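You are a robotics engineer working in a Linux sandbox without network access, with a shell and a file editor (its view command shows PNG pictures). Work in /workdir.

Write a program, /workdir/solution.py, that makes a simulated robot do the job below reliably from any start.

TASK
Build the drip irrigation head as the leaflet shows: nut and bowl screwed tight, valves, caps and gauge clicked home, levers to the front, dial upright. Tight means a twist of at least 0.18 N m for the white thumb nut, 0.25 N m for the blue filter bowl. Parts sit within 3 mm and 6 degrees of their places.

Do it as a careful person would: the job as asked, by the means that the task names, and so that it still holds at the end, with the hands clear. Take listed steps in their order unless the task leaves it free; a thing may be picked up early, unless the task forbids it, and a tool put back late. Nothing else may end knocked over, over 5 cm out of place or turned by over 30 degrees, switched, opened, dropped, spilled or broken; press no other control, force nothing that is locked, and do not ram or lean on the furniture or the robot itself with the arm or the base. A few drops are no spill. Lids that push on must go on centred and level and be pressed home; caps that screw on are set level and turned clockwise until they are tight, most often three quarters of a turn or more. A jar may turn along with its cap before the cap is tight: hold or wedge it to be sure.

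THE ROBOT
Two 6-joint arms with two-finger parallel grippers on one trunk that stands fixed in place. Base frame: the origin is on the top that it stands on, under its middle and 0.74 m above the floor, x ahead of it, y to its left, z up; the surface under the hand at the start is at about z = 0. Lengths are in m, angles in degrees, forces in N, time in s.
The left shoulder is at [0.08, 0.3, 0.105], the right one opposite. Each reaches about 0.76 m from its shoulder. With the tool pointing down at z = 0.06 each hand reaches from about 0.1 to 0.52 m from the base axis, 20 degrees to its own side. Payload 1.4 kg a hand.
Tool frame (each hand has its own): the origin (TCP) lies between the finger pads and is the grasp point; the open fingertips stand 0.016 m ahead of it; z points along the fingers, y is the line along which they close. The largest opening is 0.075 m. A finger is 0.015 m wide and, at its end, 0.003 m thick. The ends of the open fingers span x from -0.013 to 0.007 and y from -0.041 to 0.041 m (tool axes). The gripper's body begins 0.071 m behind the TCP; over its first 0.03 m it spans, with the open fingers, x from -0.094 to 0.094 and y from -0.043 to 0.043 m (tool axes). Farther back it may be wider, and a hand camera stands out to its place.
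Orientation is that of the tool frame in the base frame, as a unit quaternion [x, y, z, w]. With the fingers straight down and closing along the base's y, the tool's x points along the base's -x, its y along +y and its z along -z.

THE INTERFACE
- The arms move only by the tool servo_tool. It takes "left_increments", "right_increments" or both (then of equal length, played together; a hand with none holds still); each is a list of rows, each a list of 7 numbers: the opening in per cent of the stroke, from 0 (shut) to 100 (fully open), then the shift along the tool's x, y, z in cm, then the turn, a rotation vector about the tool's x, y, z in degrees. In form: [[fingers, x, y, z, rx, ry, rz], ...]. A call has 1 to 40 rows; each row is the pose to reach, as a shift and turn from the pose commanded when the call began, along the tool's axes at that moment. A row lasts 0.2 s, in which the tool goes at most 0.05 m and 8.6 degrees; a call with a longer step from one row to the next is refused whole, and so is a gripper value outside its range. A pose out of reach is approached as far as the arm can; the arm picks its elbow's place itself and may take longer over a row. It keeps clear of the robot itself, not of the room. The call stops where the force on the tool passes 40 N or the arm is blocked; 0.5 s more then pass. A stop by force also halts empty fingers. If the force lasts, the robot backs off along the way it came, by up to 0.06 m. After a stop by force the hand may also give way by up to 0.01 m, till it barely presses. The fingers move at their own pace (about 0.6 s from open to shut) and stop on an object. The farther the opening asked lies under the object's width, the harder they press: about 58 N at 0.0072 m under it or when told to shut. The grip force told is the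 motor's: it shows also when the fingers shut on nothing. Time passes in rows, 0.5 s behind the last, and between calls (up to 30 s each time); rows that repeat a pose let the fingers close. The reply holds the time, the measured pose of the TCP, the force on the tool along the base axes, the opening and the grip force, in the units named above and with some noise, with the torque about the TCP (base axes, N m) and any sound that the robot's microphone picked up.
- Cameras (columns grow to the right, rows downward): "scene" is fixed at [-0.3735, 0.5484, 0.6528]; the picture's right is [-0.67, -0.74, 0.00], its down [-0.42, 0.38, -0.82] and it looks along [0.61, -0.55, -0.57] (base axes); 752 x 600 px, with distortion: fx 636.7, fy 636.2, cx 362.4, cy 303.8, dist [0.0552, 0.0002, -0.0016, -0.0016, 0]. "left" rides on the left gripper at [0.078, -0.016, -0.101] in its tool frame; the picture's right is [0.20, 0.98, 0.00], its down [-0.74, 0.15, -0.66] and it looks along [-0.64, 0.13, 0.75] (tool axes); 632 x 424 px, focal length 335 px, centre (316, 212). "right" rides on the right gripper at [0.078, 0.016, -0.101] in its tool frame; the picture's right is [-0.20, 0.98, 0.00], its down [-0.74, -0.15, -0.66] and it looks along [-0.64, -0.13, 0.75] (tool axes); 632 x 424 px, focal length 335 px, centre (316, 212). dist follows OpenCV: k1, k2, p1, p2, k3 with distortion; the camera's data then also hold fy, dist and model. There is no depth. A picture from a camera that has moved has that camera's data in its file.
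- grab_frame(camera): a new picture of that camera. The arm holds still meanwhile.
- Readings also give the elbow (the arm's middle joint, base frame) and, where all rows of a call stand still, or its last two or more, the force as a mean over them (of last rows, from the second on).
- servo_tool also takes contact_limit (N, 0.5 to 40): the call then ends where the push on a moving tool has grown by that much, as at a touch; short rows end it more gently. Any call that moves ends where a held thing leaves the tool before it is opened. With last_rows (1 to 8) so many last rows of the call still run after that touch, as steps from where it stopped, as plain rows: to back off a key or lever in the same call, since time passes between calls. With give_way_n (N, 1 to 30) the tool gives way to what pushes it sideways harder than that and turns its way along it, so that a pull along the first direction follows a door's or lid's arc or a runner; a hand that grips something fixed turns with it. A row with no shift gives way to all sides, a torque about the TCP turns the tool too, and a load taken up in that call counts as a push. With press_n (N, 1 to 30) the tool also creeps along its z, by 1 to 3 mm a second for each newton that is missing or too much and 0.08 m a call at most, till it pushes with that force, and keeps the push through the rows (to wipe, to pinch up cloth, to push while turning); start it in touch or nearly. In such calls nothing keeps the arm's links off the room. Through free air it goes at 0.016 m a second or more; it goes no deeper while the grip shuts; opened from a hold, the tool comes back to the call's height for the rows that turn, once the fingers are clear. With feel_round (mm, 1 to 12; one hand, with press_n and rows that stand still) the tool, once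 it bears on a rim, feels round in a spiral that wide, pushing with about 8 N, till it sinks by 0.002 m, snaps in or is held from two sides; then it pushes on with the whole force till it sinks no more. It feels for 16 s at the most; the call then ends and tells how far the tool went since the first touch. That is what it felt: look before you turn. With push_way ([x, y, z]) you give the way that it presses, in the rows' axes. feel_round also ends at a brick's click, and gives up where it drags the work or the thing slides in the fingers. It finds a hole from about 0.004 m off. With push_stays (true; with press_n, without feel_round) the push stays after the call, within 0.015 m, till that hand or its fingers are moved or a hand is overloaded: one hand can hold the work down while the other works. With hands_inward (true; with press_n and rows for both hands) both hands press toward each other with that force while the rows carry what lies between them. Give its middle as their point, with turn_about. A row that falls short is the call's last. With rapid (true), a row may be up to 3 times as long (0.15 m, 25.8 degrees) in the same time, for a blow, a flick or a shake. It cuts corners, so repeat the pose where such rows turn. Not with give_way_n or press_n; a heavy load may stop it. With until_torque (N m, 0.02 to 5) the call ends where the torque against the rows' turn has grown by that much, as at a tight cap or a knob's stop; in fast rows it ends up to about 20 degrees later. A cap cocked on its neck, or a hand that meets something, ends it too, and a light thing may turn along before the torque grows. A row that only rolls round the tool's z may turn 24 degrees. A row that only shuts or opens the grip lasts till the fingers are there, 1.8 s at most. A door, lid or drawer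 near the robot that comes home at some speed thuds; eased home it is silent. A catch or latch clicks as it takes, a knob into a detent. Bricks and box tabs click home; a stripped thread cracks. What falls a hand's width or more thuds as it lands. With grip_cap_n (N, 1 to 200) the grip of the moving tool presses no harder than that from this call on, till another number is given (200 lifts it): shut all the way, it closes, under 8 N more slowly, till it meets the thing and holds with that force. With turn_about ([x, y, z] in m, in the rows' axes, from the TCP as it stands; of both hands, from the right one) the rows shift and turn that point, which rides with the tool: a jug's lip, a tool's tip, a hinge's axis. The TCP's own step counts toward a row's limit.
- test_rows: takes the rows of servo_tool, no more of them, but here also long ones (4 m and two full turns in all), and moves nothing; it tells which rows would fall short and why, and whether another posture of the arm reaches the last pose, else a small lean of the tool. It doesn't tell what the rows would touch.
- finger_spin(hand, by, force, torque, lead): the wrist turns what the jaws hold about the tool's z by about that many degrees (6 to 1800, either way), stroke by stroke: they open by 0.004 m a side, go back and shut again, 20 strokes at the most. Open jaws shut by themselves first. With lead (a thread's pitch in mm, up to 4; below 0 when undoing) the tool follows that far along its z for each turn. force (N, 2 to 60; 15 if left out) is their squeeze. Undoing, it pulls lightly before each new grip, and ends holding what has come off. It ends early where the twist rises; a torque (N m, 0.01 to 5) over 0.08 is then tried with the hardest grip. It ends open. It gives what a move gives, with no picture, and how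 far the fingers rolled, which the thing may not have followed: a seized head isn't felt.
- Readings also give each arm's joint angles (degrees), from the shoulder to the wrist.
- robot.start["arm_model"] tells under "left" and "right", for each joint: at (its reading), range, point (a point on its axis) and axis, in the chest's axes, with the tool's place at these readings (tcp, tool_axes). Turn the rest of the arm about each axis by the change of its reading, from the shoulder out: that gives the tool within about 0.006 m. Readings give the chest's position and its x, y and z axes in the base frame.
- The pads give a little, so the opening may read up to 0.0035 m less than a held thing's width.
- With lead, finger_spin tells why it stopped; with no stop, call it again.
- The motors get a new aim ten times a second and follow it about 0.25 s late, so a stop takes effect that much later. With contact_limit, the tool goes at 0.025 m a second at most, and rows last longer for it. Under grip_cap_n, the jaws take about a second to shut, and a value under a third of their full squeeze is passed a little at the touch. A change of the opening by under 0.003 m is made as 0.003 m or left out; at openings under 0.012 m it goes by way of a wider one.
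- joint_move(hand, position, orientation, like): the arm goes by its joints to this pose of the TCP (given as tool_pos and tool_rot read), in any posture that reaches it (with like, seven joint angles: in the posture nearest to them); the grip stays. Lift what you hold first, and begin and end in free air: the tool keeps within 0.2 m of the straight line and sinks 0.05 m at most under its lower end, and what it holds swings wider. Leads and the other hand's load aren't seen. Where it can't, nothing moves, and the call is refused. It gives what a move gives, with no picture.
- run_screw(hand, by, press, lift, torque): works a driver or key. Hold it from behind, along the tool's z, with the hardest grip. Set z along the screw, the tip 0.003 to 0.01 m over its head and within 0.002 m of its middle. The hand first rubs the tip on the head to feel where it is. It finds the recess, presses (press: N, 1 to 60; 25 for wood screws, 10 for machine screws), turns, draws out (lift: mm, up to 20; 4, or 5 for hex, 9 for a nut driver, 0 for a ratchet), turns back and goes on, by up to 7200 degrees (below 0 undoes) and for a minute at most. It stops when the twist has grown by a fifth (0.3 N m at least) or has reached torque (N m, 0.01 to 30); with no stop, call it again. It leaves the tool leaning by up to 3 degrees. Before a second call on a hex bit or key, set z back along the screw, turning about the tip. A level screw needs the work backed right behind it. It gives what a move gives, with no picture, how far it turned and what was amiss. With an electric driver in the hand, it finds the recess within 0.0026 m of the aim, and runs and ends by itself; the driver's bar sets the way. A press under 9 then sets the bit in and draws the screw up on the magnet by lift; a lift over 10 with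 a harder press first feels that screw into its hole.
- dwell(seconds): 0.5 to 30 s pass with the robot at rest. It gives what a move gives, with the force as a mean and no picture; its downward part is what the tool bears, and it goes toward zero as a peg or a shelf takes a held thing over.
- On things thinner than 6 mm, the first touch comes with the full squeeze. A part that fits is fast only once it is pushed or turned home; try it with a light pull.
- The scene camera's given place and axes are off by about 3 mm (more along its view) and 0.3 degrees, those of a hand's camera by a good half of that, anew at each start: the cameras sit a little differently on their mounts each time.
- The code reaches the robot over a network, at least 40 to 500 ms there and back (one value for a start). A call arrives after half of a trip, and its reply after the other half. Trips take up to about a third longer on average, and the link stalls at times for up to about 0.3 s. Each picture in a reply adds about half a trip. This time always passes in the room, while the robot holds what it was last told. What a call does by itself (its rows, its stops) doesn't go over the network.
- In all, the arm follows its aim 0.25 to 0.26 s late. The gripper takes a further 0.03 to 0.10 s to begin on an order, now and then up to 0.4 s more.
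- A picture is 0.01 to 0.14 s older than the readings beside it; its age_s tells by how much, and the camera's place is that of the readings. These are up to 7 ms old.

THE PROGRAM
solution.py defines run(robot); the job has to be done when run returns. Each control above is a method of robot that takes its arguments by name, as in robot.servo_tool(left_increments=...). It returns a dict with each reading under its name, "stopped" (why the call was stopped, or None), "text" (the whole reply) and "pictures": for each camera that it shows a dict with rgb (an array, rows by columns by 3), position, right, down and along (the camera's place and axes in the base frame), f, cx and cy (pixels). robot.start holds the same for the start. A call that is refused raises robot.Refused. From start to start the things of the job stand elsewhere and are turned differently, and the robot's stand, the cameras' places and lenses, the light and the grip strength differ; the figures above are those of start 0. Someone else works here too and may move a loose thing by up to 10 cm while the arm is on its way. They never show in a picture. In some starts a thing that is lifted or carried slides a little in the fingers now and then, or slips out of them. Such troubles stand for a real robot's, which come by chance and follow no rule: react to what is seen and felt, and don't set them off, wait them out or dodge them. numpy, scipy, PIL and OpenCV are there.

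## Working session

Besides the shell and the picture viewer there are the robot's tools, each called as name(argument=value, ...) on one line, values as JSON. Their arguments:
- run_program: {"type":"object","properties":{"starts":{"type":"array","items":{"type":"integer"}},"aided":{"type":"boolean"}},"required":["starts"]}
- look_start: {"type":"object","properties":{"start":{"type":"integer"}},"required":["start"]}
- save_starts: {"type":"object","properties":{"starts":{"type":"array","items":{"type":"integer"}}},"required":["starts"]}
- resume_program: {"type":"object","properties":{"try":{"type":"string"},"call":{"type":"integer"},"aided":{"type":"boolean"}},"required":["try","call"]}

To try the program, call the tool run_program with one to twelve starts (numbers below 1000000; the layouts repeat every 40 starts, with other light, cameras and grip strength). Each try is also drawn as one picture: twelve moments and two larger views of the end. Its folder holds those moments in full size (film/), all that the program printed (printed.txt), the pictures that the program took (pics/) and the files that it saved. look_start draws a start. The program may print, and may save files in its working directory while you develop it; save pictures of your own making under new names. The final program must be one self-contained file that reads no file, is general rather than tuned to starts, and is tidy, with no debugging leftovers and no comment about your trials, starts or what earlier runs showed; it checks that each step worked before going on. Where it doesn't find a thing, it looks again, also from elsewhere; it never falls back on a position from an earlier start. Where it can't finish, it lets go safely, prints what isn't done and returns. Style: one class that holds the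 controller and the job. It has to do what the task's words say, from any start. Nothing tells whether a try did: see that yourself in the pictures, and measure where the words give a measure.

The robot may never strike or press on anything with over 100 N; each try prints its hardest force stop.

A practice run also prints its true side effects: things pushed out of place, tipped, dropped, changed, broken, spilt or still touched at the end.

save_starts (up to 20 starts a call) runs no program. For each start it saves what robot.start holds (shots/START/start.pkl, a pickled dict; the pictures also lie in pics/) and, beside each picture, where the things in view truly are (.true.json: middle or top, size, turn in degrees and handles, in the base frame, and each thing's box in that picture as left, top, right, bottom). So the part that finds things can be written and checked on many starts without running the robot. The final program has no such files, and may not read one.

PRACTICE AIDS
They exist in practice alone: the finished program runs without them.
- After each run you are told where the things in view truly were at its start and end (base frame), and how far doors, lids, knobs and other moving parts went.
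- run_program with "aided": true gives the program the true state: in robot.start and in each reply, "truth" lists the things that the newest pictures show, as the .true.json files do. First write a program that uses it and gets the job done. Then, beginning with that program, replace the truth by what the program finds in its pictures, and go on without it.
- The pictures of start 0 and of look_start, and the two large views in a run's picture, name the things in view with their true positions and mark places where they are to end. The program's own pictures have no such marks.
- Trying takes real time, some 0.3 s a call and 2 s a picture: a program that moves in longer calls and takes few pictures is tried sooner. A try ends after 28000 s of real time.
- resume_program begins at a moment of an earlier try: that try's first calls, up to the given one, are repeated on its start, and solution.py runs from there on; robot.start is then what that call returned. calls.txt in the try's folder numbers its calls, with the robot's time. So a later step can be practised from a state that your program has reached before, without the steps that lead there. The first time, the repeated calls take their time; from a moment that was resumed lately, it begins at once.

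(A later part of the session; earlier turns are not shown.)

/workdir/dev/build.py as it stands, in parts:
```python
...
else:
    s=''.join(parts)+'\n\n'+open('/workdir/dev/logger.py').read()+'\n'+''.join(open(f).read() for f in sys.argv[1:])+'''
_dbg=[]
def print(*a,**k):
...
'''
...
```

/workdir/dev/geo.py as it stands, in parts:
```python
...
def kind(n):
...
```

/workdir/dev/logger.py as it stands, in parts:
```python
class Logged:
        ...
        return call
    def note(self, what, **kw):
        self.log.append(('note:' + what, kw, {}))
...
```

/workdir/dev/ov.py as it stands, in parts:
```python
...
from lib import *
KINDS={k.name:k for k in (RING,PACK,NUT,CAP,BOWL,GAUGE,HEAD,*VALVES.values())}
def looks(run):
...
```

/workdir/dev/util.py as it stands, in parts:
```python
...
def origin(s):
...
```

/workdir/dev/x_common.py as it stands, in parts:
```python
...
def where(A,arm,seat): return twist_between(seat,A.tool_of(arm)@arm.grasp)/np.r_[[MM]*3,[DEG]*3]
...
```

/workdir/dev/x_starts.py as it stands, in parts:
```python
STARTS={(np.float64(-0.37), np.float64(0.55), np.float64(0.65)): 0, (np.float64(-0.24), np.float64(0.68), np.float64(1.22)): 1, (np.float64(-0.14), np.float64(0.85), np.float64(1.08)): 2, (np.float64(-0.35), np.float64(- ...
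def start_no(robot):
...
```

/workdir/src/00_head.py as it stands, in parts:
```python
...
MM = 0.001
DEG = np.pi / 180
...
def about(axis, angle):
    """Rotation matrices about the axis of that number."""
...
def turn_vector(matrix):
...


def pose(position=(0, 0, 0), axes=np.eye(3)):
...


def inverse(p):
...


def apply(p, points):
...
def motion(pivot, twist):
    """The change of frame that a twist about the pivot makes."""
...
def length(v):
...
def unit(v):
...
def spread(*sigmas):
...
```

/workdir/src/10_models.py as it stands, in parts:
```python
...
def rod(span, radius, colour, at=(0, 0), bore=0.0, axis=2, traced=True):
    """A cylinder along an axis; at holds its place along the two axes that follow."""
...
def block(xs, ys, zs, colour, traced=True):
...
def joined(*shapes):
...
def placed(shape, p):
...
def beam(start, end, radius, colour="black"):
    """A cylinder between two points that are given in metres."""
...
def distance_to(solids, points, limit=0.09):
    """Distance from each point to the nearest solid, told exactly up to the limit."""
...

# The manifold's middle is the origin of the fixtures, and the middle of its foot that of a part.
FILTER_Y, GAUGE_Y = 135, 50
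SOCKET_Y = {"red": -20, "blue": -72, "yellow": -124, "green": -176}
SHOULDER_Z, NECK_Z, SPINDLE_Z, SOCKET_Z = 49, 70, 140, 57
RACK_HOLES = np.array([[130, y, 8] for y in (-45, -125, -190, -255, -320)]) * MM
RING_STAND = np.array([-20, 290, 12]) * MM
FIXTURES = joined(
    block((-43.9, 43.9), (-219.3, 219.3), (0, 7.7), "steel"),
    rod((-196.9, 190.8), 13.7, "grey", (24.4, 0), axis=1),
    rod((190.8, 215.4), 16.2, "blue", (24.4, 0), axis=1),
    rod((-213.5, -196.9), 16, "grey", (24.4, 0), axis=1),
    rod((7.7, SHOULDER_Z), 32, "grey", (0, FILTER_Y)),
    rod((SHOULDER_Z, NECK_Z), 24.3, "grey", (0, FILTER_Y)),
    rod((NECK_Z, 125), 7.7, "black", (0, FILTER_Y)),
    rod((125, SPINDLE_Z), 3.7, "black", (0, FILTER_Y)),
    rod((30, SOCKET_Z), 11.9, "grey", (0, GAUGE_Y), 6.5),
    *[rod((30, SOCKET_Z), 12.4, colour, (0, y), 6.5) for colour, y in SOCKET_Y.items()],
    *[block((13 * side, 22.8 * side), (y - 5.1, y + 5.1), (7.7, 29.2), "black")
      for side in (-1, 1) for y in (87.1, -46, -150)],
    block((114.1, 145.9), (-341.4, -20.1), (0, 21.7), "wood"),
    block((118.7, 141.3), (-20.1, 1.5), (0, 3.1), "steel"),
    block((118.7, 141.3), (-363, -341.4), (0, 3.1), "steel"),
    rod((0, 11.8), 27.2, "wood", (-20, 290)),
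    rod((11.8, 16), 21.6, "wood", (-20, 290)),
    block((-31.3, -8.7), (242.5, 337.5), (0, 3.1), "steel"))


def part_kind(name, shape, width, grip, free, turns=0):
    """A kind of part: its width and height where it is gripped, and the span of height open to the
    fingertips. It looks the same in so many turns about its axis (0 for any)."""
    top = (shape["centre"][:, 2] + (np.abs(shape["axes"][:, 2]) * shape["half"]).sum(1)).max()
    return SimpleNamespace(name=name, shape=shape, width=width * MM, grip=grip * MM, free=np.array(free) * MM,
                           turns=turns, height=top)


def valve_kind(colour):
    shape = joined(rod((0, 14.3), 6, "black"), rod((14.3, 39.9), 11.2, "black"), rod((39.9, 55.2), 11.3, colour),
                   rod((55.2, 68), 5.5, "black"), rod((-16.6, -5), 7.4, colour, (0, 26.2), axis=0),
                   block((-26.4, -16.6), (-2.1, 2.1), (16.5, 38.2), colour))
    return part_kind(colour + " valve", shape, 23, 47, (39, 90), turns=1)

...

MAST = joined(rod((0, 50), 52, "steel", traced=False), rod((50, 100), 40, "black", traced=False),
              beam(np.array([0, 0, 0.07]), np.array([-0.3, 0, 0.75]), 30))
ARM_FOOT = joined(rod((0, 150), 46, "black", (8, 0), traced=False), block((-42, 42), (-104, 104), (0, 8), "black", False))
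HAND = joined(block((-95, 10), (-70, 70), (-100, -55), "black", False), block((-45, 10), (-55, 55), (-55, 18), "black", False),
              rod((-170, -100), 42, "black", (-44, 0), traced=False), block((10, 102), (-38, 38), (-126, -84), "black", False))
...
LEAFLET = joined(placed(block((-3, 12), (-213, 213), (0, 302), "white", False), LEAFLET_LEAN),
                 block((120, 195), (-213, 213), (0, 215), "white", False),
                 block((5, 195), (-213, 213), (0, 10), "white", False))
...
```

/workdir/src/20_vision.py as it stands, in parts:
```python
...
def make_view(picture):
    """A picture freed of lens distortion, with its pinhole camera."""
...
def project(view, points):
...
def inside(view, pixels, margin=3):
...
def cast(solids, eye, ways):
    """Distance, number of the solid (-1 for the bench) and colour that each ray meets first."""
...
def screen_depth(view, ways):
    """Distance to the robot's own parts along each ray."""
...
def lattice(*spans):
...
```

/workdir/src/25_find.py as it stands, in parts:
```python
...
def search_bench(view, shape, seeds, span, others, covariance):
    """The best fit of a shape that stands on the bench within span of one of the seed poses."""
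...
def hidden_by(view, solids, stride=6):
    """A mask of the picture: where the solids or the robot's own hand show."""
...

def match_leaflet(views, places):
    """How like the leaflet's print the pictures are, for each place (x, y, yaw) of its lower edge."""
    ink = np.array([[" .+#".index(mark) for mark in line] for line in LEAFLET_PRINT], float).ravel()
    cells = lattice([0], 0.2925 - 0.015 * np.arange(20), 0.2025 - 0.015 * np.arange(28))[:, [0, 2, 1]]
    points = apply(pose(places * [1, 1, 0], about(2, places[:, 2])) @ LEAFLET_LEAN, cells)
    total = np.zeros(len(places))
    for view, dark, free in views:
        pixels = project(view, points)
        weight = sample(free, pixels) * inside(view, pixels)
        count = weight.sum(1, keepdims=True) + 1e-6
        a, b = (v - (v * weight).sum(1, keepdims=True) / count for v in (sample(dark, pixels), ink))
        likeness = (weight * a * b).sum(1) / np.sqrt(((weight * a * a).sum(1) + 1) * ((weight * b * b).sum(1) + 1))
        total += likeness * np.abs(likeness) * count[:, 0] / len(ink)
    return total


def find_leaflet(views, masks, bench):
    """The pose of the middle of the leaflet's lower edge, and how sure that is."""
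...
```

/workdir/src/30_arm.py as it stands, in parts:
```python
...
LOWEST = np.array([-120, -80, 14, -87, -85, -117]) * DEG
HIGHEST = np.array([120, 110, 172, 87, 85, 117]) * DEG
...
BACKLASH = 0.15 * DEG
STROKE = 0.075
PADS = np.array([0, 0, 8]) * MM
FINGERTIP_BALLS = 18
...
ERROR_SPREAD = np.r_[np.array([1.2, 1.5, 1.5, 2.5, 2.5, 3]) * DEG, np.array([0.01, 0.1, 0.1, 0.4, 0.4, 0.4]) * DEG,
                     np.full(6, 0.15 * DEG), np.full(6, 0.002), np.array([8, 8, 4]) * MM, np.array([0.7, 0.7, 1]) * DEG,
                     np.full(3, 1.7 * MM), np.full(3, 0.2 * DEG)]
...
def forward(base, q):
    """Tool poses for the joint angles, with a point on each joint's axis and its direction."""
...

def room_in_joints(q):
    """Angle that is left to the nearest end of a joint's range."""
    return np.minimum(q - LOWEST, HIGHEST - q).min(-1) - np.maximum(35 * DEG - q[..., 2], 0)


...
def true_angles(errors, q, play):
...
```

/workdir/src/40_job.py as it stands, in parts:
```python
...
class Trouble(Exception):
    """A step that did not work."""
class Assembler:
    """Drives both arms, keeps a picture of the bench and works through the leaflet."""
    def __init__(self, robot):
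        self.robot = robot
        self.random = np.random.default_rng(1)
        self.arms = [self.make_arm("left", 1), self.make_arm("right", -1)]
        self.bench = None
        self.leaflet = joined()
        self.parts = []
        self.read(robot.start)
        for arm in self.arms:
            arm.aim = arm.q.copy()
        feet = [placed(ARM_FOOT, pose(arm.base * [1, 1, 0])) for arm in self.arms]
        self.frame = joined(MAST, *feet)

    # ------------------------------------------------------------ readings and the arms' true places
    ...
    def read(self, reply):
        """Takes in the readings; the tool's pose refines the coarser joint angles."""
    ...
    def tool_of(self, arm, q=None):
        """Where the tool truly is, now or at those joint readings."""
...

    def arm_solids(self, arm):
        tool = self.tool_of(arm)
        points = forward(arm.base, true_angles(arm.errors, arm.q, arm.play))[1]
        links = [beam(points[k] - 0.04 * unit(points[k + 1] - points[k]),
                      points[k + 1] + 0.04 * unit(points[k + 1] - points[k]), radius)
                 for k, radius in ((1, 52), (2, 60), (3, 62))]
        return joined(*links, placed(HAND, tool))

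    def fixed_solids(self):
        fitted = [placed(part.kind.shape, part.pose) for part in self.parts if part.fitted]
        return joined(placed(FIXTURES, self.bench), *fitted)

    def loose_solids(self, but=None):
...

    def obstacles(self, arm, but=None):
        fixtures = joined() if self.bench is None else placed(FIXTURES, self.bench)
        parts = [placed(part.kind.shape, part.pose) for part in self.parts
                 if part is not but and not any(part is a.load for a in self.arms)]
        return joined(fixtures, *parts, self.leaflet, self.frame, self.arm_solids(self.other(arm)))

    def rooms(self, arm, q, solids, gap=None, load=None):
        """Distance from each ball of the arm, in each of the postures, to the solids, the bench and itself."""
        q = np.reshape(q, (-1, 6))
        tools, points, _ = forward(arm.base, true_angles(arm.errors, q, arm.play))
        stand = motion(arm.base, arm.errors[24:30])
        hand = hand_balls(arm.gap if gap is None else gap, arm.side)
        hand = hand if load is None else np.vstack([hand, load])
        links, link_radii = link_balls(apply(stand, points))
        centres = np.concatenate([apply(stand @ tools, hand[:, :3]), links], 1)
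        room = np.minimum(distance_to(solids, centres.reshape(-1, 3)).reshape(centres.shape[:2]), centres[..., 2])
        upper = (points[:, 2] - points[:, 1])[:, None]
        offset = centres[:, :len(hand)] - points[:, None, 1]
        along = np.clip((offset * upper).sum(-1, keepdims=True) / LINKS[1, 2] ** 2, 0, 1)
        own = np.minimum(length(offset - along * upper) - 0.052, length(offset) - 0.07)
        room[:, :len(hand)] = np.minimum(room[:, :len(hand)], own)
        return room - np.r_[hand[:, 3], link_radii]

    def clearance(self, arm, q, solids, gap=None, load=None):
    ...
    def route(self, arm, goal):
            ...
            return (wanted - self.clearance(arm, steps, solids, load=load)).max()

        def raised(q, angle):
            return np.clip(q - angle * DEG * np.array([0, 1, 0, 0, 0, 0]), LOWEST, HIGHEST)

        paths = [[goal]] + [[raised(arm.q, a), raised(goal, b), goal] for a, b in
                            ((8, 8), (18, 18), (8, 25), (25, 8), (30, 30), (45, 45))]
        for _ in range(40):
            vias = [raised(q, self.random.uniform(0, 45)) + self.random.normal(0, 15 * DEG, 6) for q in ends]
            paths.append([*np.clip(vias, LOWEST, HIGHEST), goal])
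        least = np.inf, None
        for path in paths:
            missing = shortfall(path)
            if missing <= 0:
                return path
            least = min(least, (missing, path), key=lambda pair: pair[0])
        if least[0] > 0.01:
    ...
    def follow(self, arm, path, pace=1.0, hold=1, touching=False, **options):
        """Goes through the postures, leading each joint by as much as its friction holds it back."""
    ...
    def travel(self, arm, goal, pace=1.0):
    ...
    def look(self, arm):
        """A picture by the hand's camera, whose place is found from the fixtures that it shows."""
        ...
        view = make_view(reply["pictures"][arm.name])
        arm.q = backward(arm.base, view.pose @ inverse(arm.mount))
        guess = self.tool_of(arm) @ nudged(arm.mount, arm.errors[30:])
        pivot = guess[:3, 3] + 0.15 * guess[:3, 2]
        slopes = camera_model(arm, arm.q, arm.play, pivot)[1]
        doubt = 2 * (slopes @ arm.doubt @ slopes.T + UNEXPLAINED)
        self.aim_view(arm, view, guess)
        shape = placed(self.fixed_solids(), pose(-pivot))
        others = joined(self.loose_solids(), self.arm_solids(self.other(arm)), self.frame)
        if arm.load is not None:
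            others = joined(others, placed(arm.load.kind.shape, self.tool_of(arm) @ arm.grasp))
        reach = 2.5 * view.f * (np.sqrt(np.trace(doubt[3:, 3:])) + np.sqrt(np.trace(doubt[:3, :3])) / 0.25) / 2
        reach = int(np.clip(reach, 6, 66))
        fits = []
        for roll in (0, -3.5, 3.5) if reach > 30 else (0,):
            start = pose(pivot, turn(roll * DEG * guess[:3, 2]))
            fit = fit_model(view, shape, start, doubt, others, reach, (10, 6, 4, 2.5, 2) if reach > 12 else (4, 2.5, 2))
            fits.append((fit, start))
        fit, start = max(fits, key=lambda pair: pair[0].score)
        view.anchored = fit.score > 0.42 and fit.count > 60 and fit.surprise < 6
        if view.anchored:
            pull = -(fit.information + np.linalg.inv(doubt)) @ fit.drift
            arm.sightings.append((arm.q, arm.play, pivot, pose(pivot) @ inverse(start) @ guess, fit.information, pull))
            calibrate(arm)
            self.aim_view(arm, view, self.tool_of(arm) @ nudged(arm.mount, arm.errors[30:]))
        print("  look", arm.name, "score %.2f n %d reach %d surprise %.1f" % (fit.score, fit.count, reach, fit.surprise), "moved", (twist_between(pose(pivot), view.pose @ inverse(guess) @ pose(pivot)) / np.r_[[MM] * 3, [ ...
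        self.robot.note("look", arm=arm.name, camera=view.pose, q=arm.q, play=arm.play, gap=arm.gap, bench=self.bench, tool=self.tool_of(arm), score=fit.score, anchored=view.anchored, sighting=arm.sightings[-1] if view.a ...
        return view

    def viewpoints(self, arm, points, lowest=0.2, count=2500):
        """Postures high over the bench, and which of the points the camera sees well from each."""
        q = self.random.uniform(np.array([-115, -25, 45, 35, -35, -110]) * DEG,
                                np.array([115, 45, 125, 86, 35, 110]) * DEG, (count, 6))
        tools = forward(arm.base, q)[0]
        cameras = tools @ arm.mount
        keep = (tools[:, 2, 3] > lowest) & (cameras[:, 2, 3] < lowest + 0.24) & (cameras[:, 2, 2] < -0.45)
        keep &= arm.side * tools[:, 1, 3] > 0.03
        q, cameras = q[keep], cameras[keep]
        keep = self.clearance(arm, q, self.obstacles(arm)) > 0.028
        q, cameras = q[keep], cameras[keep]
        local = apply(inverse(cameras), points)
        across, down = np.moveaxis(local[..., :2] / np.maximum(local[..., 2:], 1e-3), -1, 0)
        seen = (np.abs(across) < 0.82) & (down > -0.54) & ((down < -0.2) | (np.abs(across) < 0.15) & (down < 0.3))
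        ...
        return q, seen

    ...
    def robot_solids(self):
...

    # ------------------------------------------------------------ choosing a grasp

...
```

View /workdir/v/a.png

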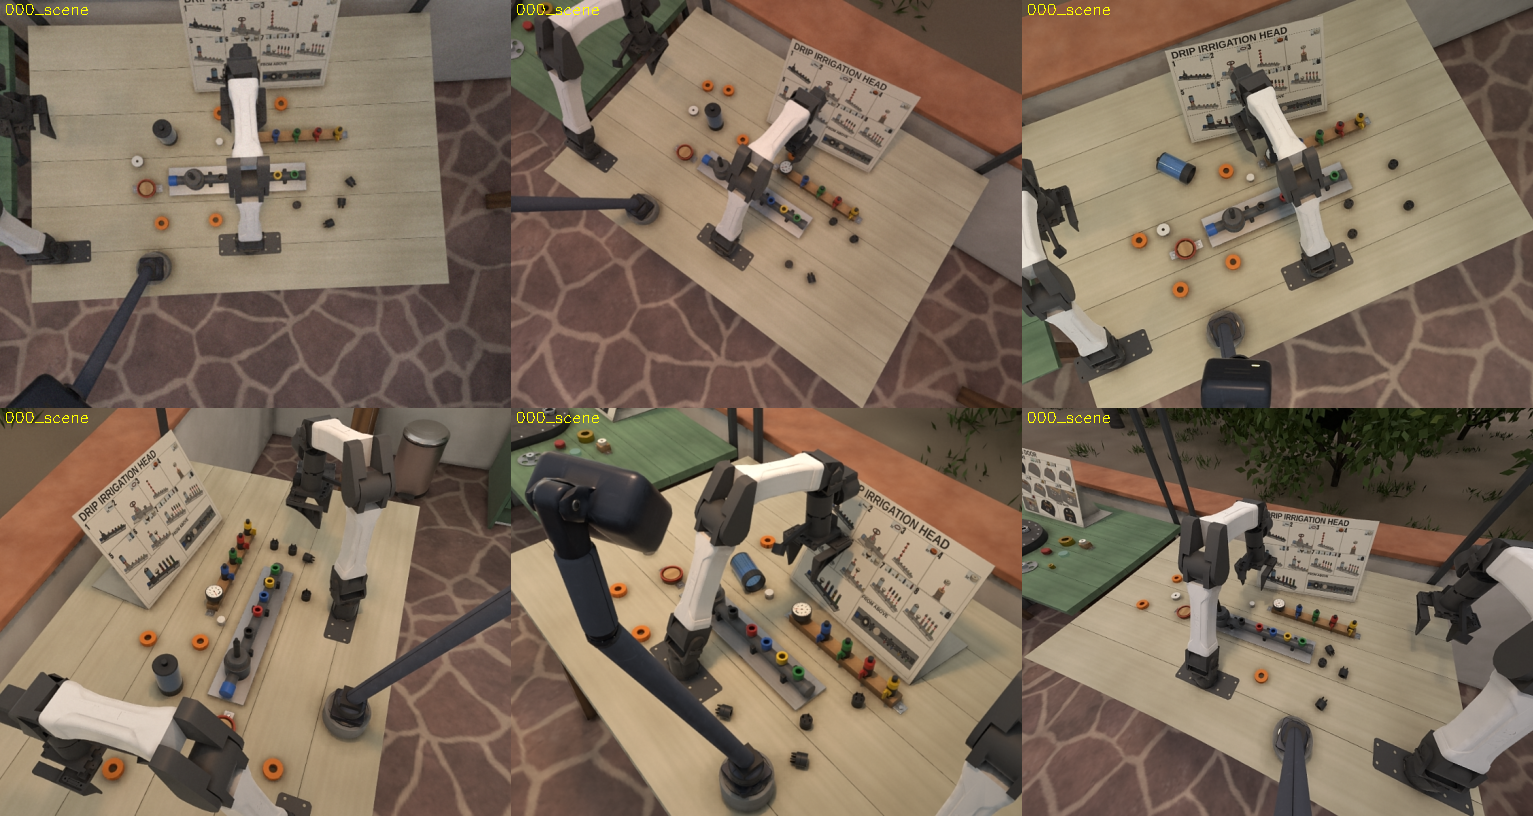

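```bash
cd /workdir && cp -r src dev/src_old && python3 - <<'EOF'
s=open('src/10_models.py').read()
a=s.index("# The manifold's middle is the origin"); b=s.index("MAST = joined(")
s=s[:a]+'''# The manifold's middle is the origin of the fixtures, and the middle of its foot that of a part.
FILTER_Y, GAUGE_Y = 135, 50
SOCKET_Y = {"red": -20, "blue": -72, "yellow": -124, "green": -176}
RACK_HOLES = np.array([[130, y, 8] for y in (-45, -125, -190, -255, -320)]) * MM
RING_STAND = np.array([-20, 290, 12]) * MM
BENCH_TOP = np.array([[-360, -585], [500, 585]]) * MM
FIXTURES = joined(
    block((-44.2, 44.2), (-219.5, 219.5), (0, 7.1), "steel"),
    rod((-196.8, 190.7), 14, "grey", (24, 0), axis=1),
    rod((190.7, 215.1), 16.2, "blue", (24, 0), axis=1),
    rod((-212.9, -196.8), 16.1, "grey", (24, 0), axis=1),
    rod((7.1, 48.4), 31.9, "grey", (0, FILTER_Y)),
    rod((48.4, 70), 24.4, "grey", (0, FILTER_Y)),
    rod((70, 124.5), 7.7, "black", (0, FILTER_Y)),
    rod((124.5, 137.3), 3.8, "black", (0, FILTER_Y)),
    rod((30, 56.6), 12, "grey", (0, GAUGE_Y), 6.5),
    *[rod((30, 41.4), 12, "grey", (0, y)) for y in SOCKET_Y.values()],
    *[rod((41.4, 57), 12.3, colour, (0, y), 6.5) for colour, y in SOCKET_Y.items()],
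    *[block((13.2 * side, 23 * side), (y - 5, y + 5), (7.1, 28.8), "black") for side in (-1, 1) for y in (87, -46, -150)],
    block((114, 146), (-340.3, -19.7), (0, 21.3), "wood"),
    block((118.6, 141.4), (-19.7, 1.2), (0, 2.8), "steel"),
    block((118.6, 141.4), (-361.2, -340.3), (0, 2.8), "steel"),
    rod((0, 10.6), 27, "wood", (-20, 290)),
    rod((10.6, 15.9), 21.2, "wood", (-20, 290)),
    block((-31.4, -8.6), (242.5, 337.5), (0, 2.8), "steel"))


def lowest_point(shape):
    """Height of the shape's lowest point."""
    slope = np.abs(shape["axes"][:, 2]) * shape["half"]
    reach = np.where(shape["round"], length(slope[:, :2]) + slope[:, 2], slope.sum(1))
    return (shape["centre"][:, 2] - reach).min()


def part_kind(name, colour, shape, height, width, grip, free, rests, turns=0, count=1, squeeze=200):
    """A kind of part, known by its colour.

    It is gripped across its width at the height grip, and the fingertips may go where its height lies within
    free. It rests on the bench at the tilts given and looks the same in so many turns about its axis (0 for any).
    """
    return SimpleNamespace(name=name, colour=colour, shape=shape, height=height * MM, width=width * MM, grip=grip * MM,
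                           free=np.array(free) * MM, rests=np.array(rests) * DEG, turns=turns, count=count,
                           squeeze=squeeze, middle=np.array([0, 0, height / 2]) * MM)


def valve_kind(colour):
    shape = joined(rod((0, 14.2), 6.1, "black"), rod((14.2, 39.4), 11.1, "black"), rod((39.4, 54.9), 11.2, colour),
                   rod((54.9, 66.3), 5.6, "black"), rod((-17.1, -5), 7.5, colour, (0, 26.3), axis=0),
                   block((-26.1, -17.1), (-2.1, 2.1), (16.3, 37.8), colour))
    return part_kind(colour + " valve", colour, shape, 68, 23, 47, (39, 90), (90,), turns=1)


RING = part_kind("ring", "rubber", rod((0, 5.5), 29.4, "rubber", bore=24.9), 6, 4.5, 4, (-3, 6), (0,))
PACK = part_kind("pack", "orange", rod((0, 13.2), 20.8, "orange", bore=8.4), 14, 42, 8, (0, 14), (0, 90),
                 count=4, squeeze=20)
NUT = part_kind("nut", "white", rod((0, 14), 18, "white", bore=3.9), 15, 36, 8, (0, 15), (0, 90), squeeze=35)
CAP = part_kind("cap", "white", joined(rod((0, 11), 11.4, "white", bore=6.5), rod((11, 16.5), 11.4, "white")),
                18, 23, 9, (0, 18), (0, 90, 180))
BOWL = part_kind("bowl", "bowl", joined(rod((0, 22.3), 29.2, "black", bore=25), rod((22.3, 94.6), 28.2, "bowl"),
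                                        rod((94.6, 97.1), 28.2, "black"), rod((97.1, 109.4), 6.7, "black")),
                 111, 57, 66, (0, 111), (0, 90.7))
GAUGE = part_kind("gauge", "black", joined(rod((0, 13.2), 6.2, "brass"), rod((13.2, 27.2), 9, "brass"),
                                           rod((27.2, 43.4), 23.6, "black"), rod((43.4, 43.8), 21.7, "white")),
                  44, 48, 35, (14, 44), (0, 57, 90, 180), turns=1)
HEAD = part_kind("head", "black", joined(rod((0, 13), 12.6, "black", bore=6.5), rod((13, 20.8), 12.6, "black"),
                                         *[rod((20.8, 31), 1.7, "black", (x, y)) for x in (-5.5, 5.5) for y in (-5.5, 5.5)]),
                 32, 26, 11, (0, 32), (0, 90, 180), turns=4, count=4)
VALVES = {colour: valve_kind(colour) for colour in SOCKET_Y}
KINDS = (BOWL, *VALVES.values(), RING, PACK, GAUGE, HEAD, NUT, CAP)

'''+s[b:]
open('src/10_models.py','w').write(s)
s=open('dev/ov.py').read()
s=s.replace("KINDS={k.name:k for k in (RING,PACK,NUT,CAP,BOWL,GAUGE,HEAD,*VALVES.values())}","KN={k.name:k for k in KINDS}").replace("KINDS[","KN[")
open('dev/ov.py','w').write(s)
s=open('dev/crop.py').read().replace("KINDS[","KN["); open('dev/crop.py','w').write(s)
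EOF
cd dev; cat > t.py <<'EOF'
from lib import *
class R: pass
for s in range(40):
    r=R(); r.start=pickle.load(open(f'/workdir/shots/{s}/start.pkl','rb')); A=Assembler(r)
    view=make_view(r.start['pictures']['scene']); seeds=[pose([0.26,y,0]) for y in np.arange(-0.35,0.36,0.14)]
    fit=search_bench(view,FIXTURES,seeds,(0.12,0.08),A.robot_solids(),spread([0.01,0.01,0.002],[0.3*DEG,0.3*DEG,2*DEG]))
    print(s,'%.2f'%fit.score,fit.count,((fit.pose[:3,3]-origin(s))/MM).round(1),(turn_vector(fit.pose[:3,:3])/DEG).round(1),[(a.q/DEG).round().astype(int).tolist() for a in A.arms],[round(A.tool_of(a)[2,3],2) for a in A.arms])
EOF
OMP_NUM_THREADS=1 python3 t.py | sed 's/np.float64//g'
```

```text
0 0.72 453 [ 0.2  4.9 -1.6] [0.2 0.1 0.2] [[-1, 25, 76, 79, 1, -1], [0, 26, 74, 82, -1, 1]] [(0.11), (0.12)]
1 0.72 395 [ 3.3 -3.9 -1.4] [ 0.2 -0.1 -0.1] [[-1, 25, 76, 79, 1, -1], [0, 26, 74, 82, -1, 1]] [(0.11), (0.12)]
2 0.73 342 [ 1.5 -3.3  1. ] [-0.3 -0.2 -0.3] [[-1, 25, 78, 77, 1, -1], [1, 26, 74, 82, 0, 1]] [(0.11), (0.12)]
3 0.67 323 [ 0.6 -7.7 -1.6] [-0.3  0.  -0.1] [[0, 25, 76, 79, 1, -1], [0, 26, 74, 82, -1, 1]] [(0.11), (0.12)]
4 0.68 320 [-7.4  2.2  0.4] [0.1 0.1 0.2] [[-1, 25, 77, 78, 1, -1], [0, 26, 73, 82, -1, 1]] [(0.11), (0.12)]
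5 0.61 327 [-0.3 -1.3  0.2] [ 0.2 -0.1  0.2] [[0, 25, 75, 80, 1, -1], [0, 26, 74, 82, -1, 1]] [(0.12), (0.12)]
6 0.66 357 [2.6 8.4 0.5] [ 0.1 -0.1  0.2] [[0, 25, 77, 78, 0, -1], [0, 26, 73, 82, -1, 1]] [(0.11), (0.12)]
7 0.68 247 [ 1.  10.7  0.7] [ 0.1  0.2 -0.1] [[0, 25, 77, 78, 1, -1], [0, 26, 73, 82, -1, 1]] [(0.11), (0.12)]
8 0.71 289 [11.9 -1.   0.3] [ 0.1 -0.1 -0.3] [[0, 25, 76, 79, 1, -1], [1, 26, 73, 82, -1, 1]] [(0.11), (0.12)]
9 0.71 488 [-0.7 -1.1 -1.3] [-0.1  0.1 -0.1] [[0, 25, 76, 79, 1, -1], [0, 26, 73, 82, -1, 1]] [(0.11), (0.12)]
10 0.79 408 [6.9 2.1 3.8] [ 0.3 -0.2 -0.2] [[-1, 25, 76, 79, 1, -1], [1, 26, 74, 82, -1, 1]] [(0.11), (0.12)]
11 0.69 346 [-0.3 -3.1  0.5] [-0.1 -0.   0.1] [[-1, 25, 77, 78, 1, -1], [0, 26, 74, 82, -1, 1]] [(0.11), (0.12)]
12 0.75 478 [ 1.5  4.8 -1. ] [-0.  -0.1 -0.1] [[-1, 26, 72, 83, 0, -1], [1, 25, 74, 81, -1, 1]] [(0.13), (0.12)]
13 0.70 419 [ 2.   3.8 -1. ] [ 0.1 -0.1 -0. ] [[-1, 25, 75, 80, 1, -1], [0, 26, 73, 82, -1, 1]] [(0.12), (0.12)]
14 0.70 283 [-3.2  2.6 -1.4] [-0.   0.   0.1] [[-1, 25, 76, 79, 1, -1], [0, 26, 74, 82, 0, 1]] [(0.11), (0.12)]
15 0.65 451 [ 3.8 -3.7  0.2] [-0.3  0.  -0. ] [[-1, 25, 76, 79, 1, -1], [1, 26, 73, 82, -1, 1]] [(0.11), (0.12)]
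16 0.71 279 [-2.4 -0.6 -0.6] [ 0.1  0.1 -0. ] [[-1, 25, 76, 79, 1, -1], [1, 26, 74, 82, -1, 1]] [(0.11), (0.12)]
17 0.73 489 [ 0.9 -1.2 -2.7] [0.1 0.2 0.2] [[-1, 25, 76, 79, 1, -1], [0, 26, 74, 82, 0, 1]] [(0.11), (0.12)]
18 0.76 318 [-5.1  2.1 -0.4] [-0.1 -0.   0.1] [[0, 25, 78, 77, 1, -1], [0, 26, 74, 82, -1, 1]] [(0.11), (0.12)]
19 0.77 430 [-6.8  0.7 -0.9] [-0.2 -0.   0.6] [[-1, 25, 76, 79, 1, -1], [1, 26, 74, 82, -1, 1]] [(0.11), (0.12)]
20 0.73 454 [7.7 0.3 2.7] [ 0.1 -0.3  0.1] [[-1, 25, 76, 79, 1, -1], [0, 26, 74, 82, 0, 1]] [(0.12), (0.12)]
21 0.70 389 [1.9 0.4 1. ] [-0.1  0.  -0.3] [[-1, 25, 76, 79, 1, -1], [0, 26, 73, 82, 0, 1]] [(0.12), (0.12)]
22 0.69 366 [-7.9 -0.9 -2.7] [ 0.3  0.3 -0. ] [[-1, 25, 78, 78, 1, -1], [0, 26, 74, 82, -1, 1]] [(0.11), (0.12)]
23 0.71 397 [ 4.6  2.1 -1. ] [ 0.1 -0.  -0. ] [[0, 25, 76, 79, 1, -1], [0, 26, 74, 82, -1, 0]] [(0.11), (0.12)]
24 0.77 448 [-3.7 -1.  -2.6] [-0.2  0.1 -0.2] [[-1, 25, 71, 84, 1, -1], [0, 26, 72, 83, -1, 1]] [(0.14), (0.13)]
25 0.68 421 [-0.9 -3.4 -2.4] [-0.1  0.2 -0.2] [[-1, 25, 76, 80, 0, -1], [1, 26, 74, 82, -1, 1]] [(0.12), (0.12)]
26 0.70 307 [-1.1  6.6 -0.3] [ 0.1  0.1 -0.2] [[0, 25, 78, 77, 1, -1], [0, 26, 74, 82, -1, 1]] [(0.11), (0.12)]
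27 0.57 325 [ 0.6 -9.1  2.1] [-0.3  0.  -0.1] [[0, 25, 77, 78, 1, -1], [1, 26, 73, 82, -1, 1]] [(0.11), (0.12)]
28 0.68 331 [1.7 8.5 1.5] [ 0.3 -0.2  0.5] [[-1, 25, 78, 78, 1, -1], [0, 26, 74, 82, -1, 1]] [(0.11), (0.12)]
29 0.65 317 [-7.2  2.5 -2.3] [0.  0.1 0.2] [[-1, 25, 76, 79, 1, -1], [0, 26, 74, 82, -1, 1]] [(0.11), (0.12)]
30 0.79 442 [-2.5  0.9 -3.6] [-0.1  0.1  0. ] [[-1, 25, 76, 79, 1, -1], [1, 26, 74, 82, -1, 0]] [(0.11), (0.12)]
31 0.71 334 [-13.3   9.2   0. ] [0.2 0.1 0.2] [[-1, 25, 76, 79, 1, -1], [0, 26, 74, 82, 0, 1]] [(0.11), (0.12)]
32 0.78 485 [-2.5  4.7 -2.2] [0.2 0.2 0.2] [[-1, 25, 76, 79, 0, -1], [-53, 3, 102, 75, 0, -52]] [(0.11), (0.12)]
33 0.73 384 [1.  4.9 0.2] [-0.  -0.   0.1] [[0, 25, 76, 79, 1, -1], [1, 26, 74, 82, -1, 0]] [(0.11), (0.12)]
34 0.73 537 [ 4.6 -6.5 -1.1] [-0.1  0.   0.2] [[0, 25, 76, 79, 1, -1], [-57, 2, 103, 75, 1, -56]] [(0.11), (0.12)]
35 0.77 551 [ 3.1 -4.8  1. ] [-0.2 -0.  -0.3] [[-1, 25, 76, 79, 1, -1], [1, 26, 74, 82, -1, 1]] [(0.11), (0.12)]
36 0.67 290 [ 5.  -1.3 -0.2] [ 0.2 -0.   0. ] [[-1, 25, 76, 79, 1, -1], [1, 26, 74, 82, -1, 0]] [(0.12), (0.12)]
37 0.72 355 [-8.7 -1.8 -1.6] [-0.2  0.1  0. ] [[-1, 25, 76, 79, 1, -1], [0, 26, 74, 82, -1, 1]] [(0.11), (0.12)]
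38 0.72 404 [-0.9 -5.  -2. ] [-0.2  0.1 -0. ] [[-1, 25, 76, 79, 1, -1], [1, 26, 74, 82, -1, 1]] [(0.11), (0.12)]
39 0.67 271 [11.1 -3.2  0.4] [ 0.1 -0.1 -0.5] [[-1, 25, 76, 79, 1, -1], [0, 26, 73, 82, -1, 1]] [(0.11), (0.12)]
```

```bash
cd /workdir && python3 - <<'EOF'
s=open('src/40_job.py').read()
a=s.index("    def viewpoints(self")
tail_=s[s.index("    # ------------------------------------------------------------ choosing a grasp"):]
open('dev/old_tail.txt','w').write(tail_)
s=s[:a]+'''    def viewpoints(self, arm, points):
        """Postures high over the bench, and which of the points the camera sees well from each."""
        q = self.random.uniform(np.array([-115, -35, 45, 35, -35, -110]) * DEG,
                                np.array([115, 45, 125, 86, 35, 110]) * DEG, (2500, 6))
        tools = forward(arm.base, q)[0]
        cameras = tools @ arm.mount
        keep = (tools[:, 2, 3] > 0.2) & (cameras[:, 2, 3] < 0.42) & (cameras[:, 2, 2] < -0.45)
        keep &= (arm.side * tools[:, 1, 3] > -0.05) & (np.abs(tools[:, 1, 3] - self.bench[1, 3]) < 0.7)
        q, cameras = q[keep], cameras[keep]
        keep = self.clearance(arm, q, self.obstacles(arm, parked=True)) > 0.035
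        q, cameras = q[keep], cameras[keep]
        local = apply(inverse(cameras), points)
        across, down = np.moveaxis(local[..., :2] / np.maximum(local[..., 2:], 1e-3), -1, 0)
        seen = (np.abs(across) < 0.82) & (down > -0.52) & ((down < -0.2) | (np.abs(across) < 0.12) & (down < 0.25))
        seen &= (length(local) < 0.48) & (cameras[:, None, 2, 3] > 0.62 * length(local))
        return q, seen

    def visit(self, arm, q):
        """Looks from that posture, with open fingers and the other arm out of the way."""
        self.take_over(arm)
        arm.opening = STROKE
        self.travel(arm, q)
        return self.look(arm)

    def park(self, arm, swing=55 * DEG):
        self.travel(arm, np.r_[swing * arm.side, PARKED])

    def take_over(self, arm):
        """Leaves the bench to this arm."""
        other = self.other(arm)
        if np.abs(other.q - np.r_[55 * DEG * other.side, PARKED]).max() > 5 * DEG:
            self.park(other)

    # ------------------------------------------------------------ getting its bearings

    def scene_view(self, reply):
        view = make_view(reply["pictures"]["scene"])
        view.robot = joined(self.frame(), *[self.arm_solids(arm, arm.q) for arm in self.arms])
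        return view

    def find_bench(self):
        """Finds the manifold, with the rack and the ring's stand, and the leaflet in the scene camera's pictures."""
        views = [self.scene_view(self.robot.start)]
        for arm in self.arms:
            self.follow(arm, [raised(arm.q, 15 * DEG)])
        seeds = [pose([0.26, y, 0]) for y in np.arange(-0.35, 0.36, 0.14)]
        doubt = spread([0.01, 0.01, 0.002], [0.3 * DEG, 0.3 * DEG, 2 * DEG])
        for swing in (55, 5, 95, 30):
            for arm in self.arms:
                self.park(arm, swing * DEG)
            views.append(self.scene_view(self.robot.grab_frame(camera="scene")))
            fits = [search_bench(view, FIXTURES, seeds, (0.12, 0.08), view.robot, doubt) for view in views[-2:]]
            fit = max(fits, key=lambda fit: fit.score * min(fit.count, 300))
            bench = pose(fit.pose[:3, 3] * [1, 1, 0], about(2, turn_vector(fit.pose[:3, :3])[2]))
            place, sure = find_leaflet(views, [hidden_by(view, view.robot) for view in views], fit.pose)
            print("bench %.2f %d leaflet %.2f" % (fit.score, fit.count, sure), place[:2, 3], turn_vector(place[:3, :3])[2] / DEG)  # dev
            if fit.score > 0.5 and fit.count > 150:
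                self.bench, self.leaflet = bench, placed(LEAFLET, bench @ inverse(fit.pose) @ place)
                if sure > 0.15:
                    break
        if self.bench is None:
            raise Trouble("the manifold was not found")
        self.robot.note("bench", bench=self.bench, leaflet=bench @ inverse(fit.pose) @ place, sure=sure)  # dev

    def find_errors(self, arm):
        """Looks at the fixtures from postures that lie far apart, which shows the arm's errors."""
        self.take_over(arm)
        marks = apply(self.bench, np.vstack([lattice([0], np.arange(-0.2, 0.31, 0.04), [0.03]), RACK_HOLES]))
        q, seen = self.viewpoints(arm, marks)
        apart = np.full(len(q), 1.3)
        for attempt in range(12):
            if len(arm.sightings) == 4:
                return
            if attempt in (4, 8) and len(arm.sightings) < 2:
                arm.errors, arm.doubt, arm.sightings, arm.local = 0 * arm.errors, spread(ERROR_SPREAD), [], None
            best = np.argmax(np.minimum(seen.sum(1), 9) / 9 + 0.5 * apart - 0.1 * length(q - arm.q))
            apart = np.minimum(apart, length(q - q[best]))
            self.visit(arm, q[best])
        if len(arm.sightings) < 2:
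            raise Trouble("the %s hand's camera does not make out the manifold" % arm.name)

    # ------------------------------------------------------------ finding the parts

    def search(self, found, near=None):
        """Looks over the bench from ever new places, at first near the point given, until found() holds."""
        spans = [np.arange(low, high, 0.025) for low, high in BENCH_TOP.T]
        points = apply(self.bench, lattice(*spans, [0.015]))
        points = points[distance_to(joined(self.leaflet, self.frame()), points) > 0.01]
        middle, span = (self.bench[:3, 3], 0.45) if near is None else (near, 0.12)
        worth = np.exp(-(length(points - middle) / span) ** 2) + 0.01
        options = [(arm, *self.viewpoints(arm, points)) for arm in self.arms]
        for _ in range(24):
            if found():
                return True
            merits = [seen @ worth / (3 + length(q - arm.q) + 2 * (arm is not self.busy)) for arm, q, seen in options]
            side = int(merits[1].max(initial=0) > merits[0].max(initial=0))
            (arm, q, seen), best = options[side], merits[side].argmax()
            view = self.visit(arm, q[best])
            self.take_stock(view)
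            worth[seen[best]] *= np.where(in_sight(view, points[seen[best]], joined(view.robot, self.fixed_solids())),
                                          0.03, 0.5)
            seen[best] = False
        return found()

    def take_stock(self, view):
        pass
'''
s=s.replace('''        feet = [placed(ARM_FOOT, pose(arm.base * [1, 1, 0])) for arm in self.arms]
        self.frame = joined(MAST, *feet)
''','')
s=s.replace('''        self.parts = []
        self.read''','''        self.parts = []
        self.busy = None
        self.read''')
a=s.index("    def arm_solids(self"); b=s.index("    def fixed_solids")
s=s[:a]+'''    def frame(self):
        """The robot's mast and the feet of its arms."""
        stands = [motion(arm.base, arm.errors[24:30]) for arm in self.arms]
        feet = [apply(stand, arm.base * [1, 1, 0]) * [1, 1, 0] for stand, arm in zip(stands, self.arms)]
        middle = np.mean(feet, 0) - self.arms[0].base * X
        return joined(placed(MAST, pose(middle)), *[placed(ARM_FOOT, pose(foot)) for foot in feet])

    @staticmethod
    def arm_solids(arm, q):
        """The arm's links and then its hand."""
        stand = motion(arm.base, arm.errors[24:30])
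        tool, points, _ = forward(arm.base, true_angles(arm.errors, q, arm.play))
        links = [beam(points[k] - 0.04 * unit(points[k + 1] - points[k]),
                      points[k + 1] + 0.04 * unit(points[k + 1] - points[k]), radius)
                 for k, radius in ((1, 52), (2, 60), (3, 62))]
        return placed(joined(*links, placed(HAND, tool)), stand)

'''+s[b:]
a=s.index("    def obstacles(self"); b=s.index("    def rooms(self")
s=s[:a]+'''    def obstacles(self, arm, but=None, parked=False):
        """All that the arm has to keep clear of, with the other arm where it is or as it is when parked."""
        other = self.other(arm)
        fixtures = joined() if self.bench is None else placed(FIXTURES, self.bench)
        parts = [placed(part.kind.shape, part.pose) for part in self.parts
                 if part is not but and not any(part is a.load for a in self.arms)]
        posture = np.r_[55 * DEG * other.side, PARKED] if parked else other.q
        return joined(fixtures, *parts, self.leaflet, self.frame(), self.arm_solids(other, posture))

'''+s[b:]
s=s.replace('''        def raised(q, angle):
            return np.clip(q - angle * DEG * np.array([0, 1, 0, 0, 0, 0]), LOWEST, HIGHEST)

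        paths = [[goal]] + [[raised(arm.q, a), raised(goal, b), goal] for a, b in
                            ((8, 8), (18, 18), (8, 25), (25, 8), (30, 30), (45, 45))]''','''        paths = [[goal]] + [[raised(arm.q, a * DEG), raised(goal, b * DEG), goal] for a, b in
                            ((8, 8), (18, 18), (8, 25), (25, 8), (30, 30), (45, 45))]''')
s=s.replace("raised(q, self.random.uniform(0, 45))","raised(q, self.random.uniform(0, 45) * DEG)")
s=s.replace('''        others = joined(self.loose_solids(), self.arm_solids(self.other(arm)), self.frame)
''','''        view.robot = joined(self.frame(), self.arm_solids(arm, arm.q)[:1], self.arm_solids(self.other(arm), self.other(arm).q))
        others = joined(self.loose_solids(), view.robot, self.leaflet)
''')
s=s.replace('''        other = self.other(arm)
        if np.abs(other.q - np.r_''','''        self.busy, other = arm, self.other(arm)
        if np.abs(other.q - np.r_''')
s=s.replace('self.robot.note("look", arm=arm.name,','self.robot.note("look", robot=view.robot, leaflet=self.leaflet, arm=arm.name,')
open('src/40_job.py','w').write(s)
s=open('src/30_arm.py').read()
s=s.replace("STROKE = 0.075\n","PARKED = np.array([-20, 100, 70, 0, 0]) * DEG\nSTROKE = 0.075\n")
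s=s.replace("def room_in_joints(q):",'''def raised(q, angle):
    """The posture with the shoulder turned up by that angle."""
    return np.clip(q - angle * np.eye(6)[1], LOWEST, HIGHEST)


def room_in_joints(q):''')
open('src/30_arm.py','w').write(s)
s=open('src/25_find.py').read()
s=s.replace("def match_leaflet(",'''def in_sight(view, points, solids):
    """Which of the points show in the picture, hidden neither by the solids nor by the hand."""
    ways, distance = unit(points - view.pose[:3, 3]), length(points - view.pose[:3, 3])
    nearest = np.minimum(cast(solids, view.pose[:3, 3], ways)[0], screen_depth(view, ways))
    return inside(view, project(view, points), 8) & (ways @ view.pose[:3, 2] > 0) & (nearest > distance - 0.005)


def match_leaflet(''')
open('src/25_find.py','w').write(s)
s=open('dev/logger.py').read()
s=s.replace("def note(self, what, **kw):","def note(self, what, /, **kw):")
open('dev/logger.py','w').write(s)
EOF
cat > dev/e11.py <<'EOF'
def go(robot):
    A=Assembler(robot); A.find_bench()
    for arm in A.arms: A.find_errors(arm); print(arm.name,'errors',arm.errors[:6]/DEG,arm.errors[24:27]/MM)
    n=[0]
    def found():
        n[0]+=1; return n[0]>14
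    A.search(found)
EOF
python3 dev/build.py dev/e11.py
```

```text
(no output)
```

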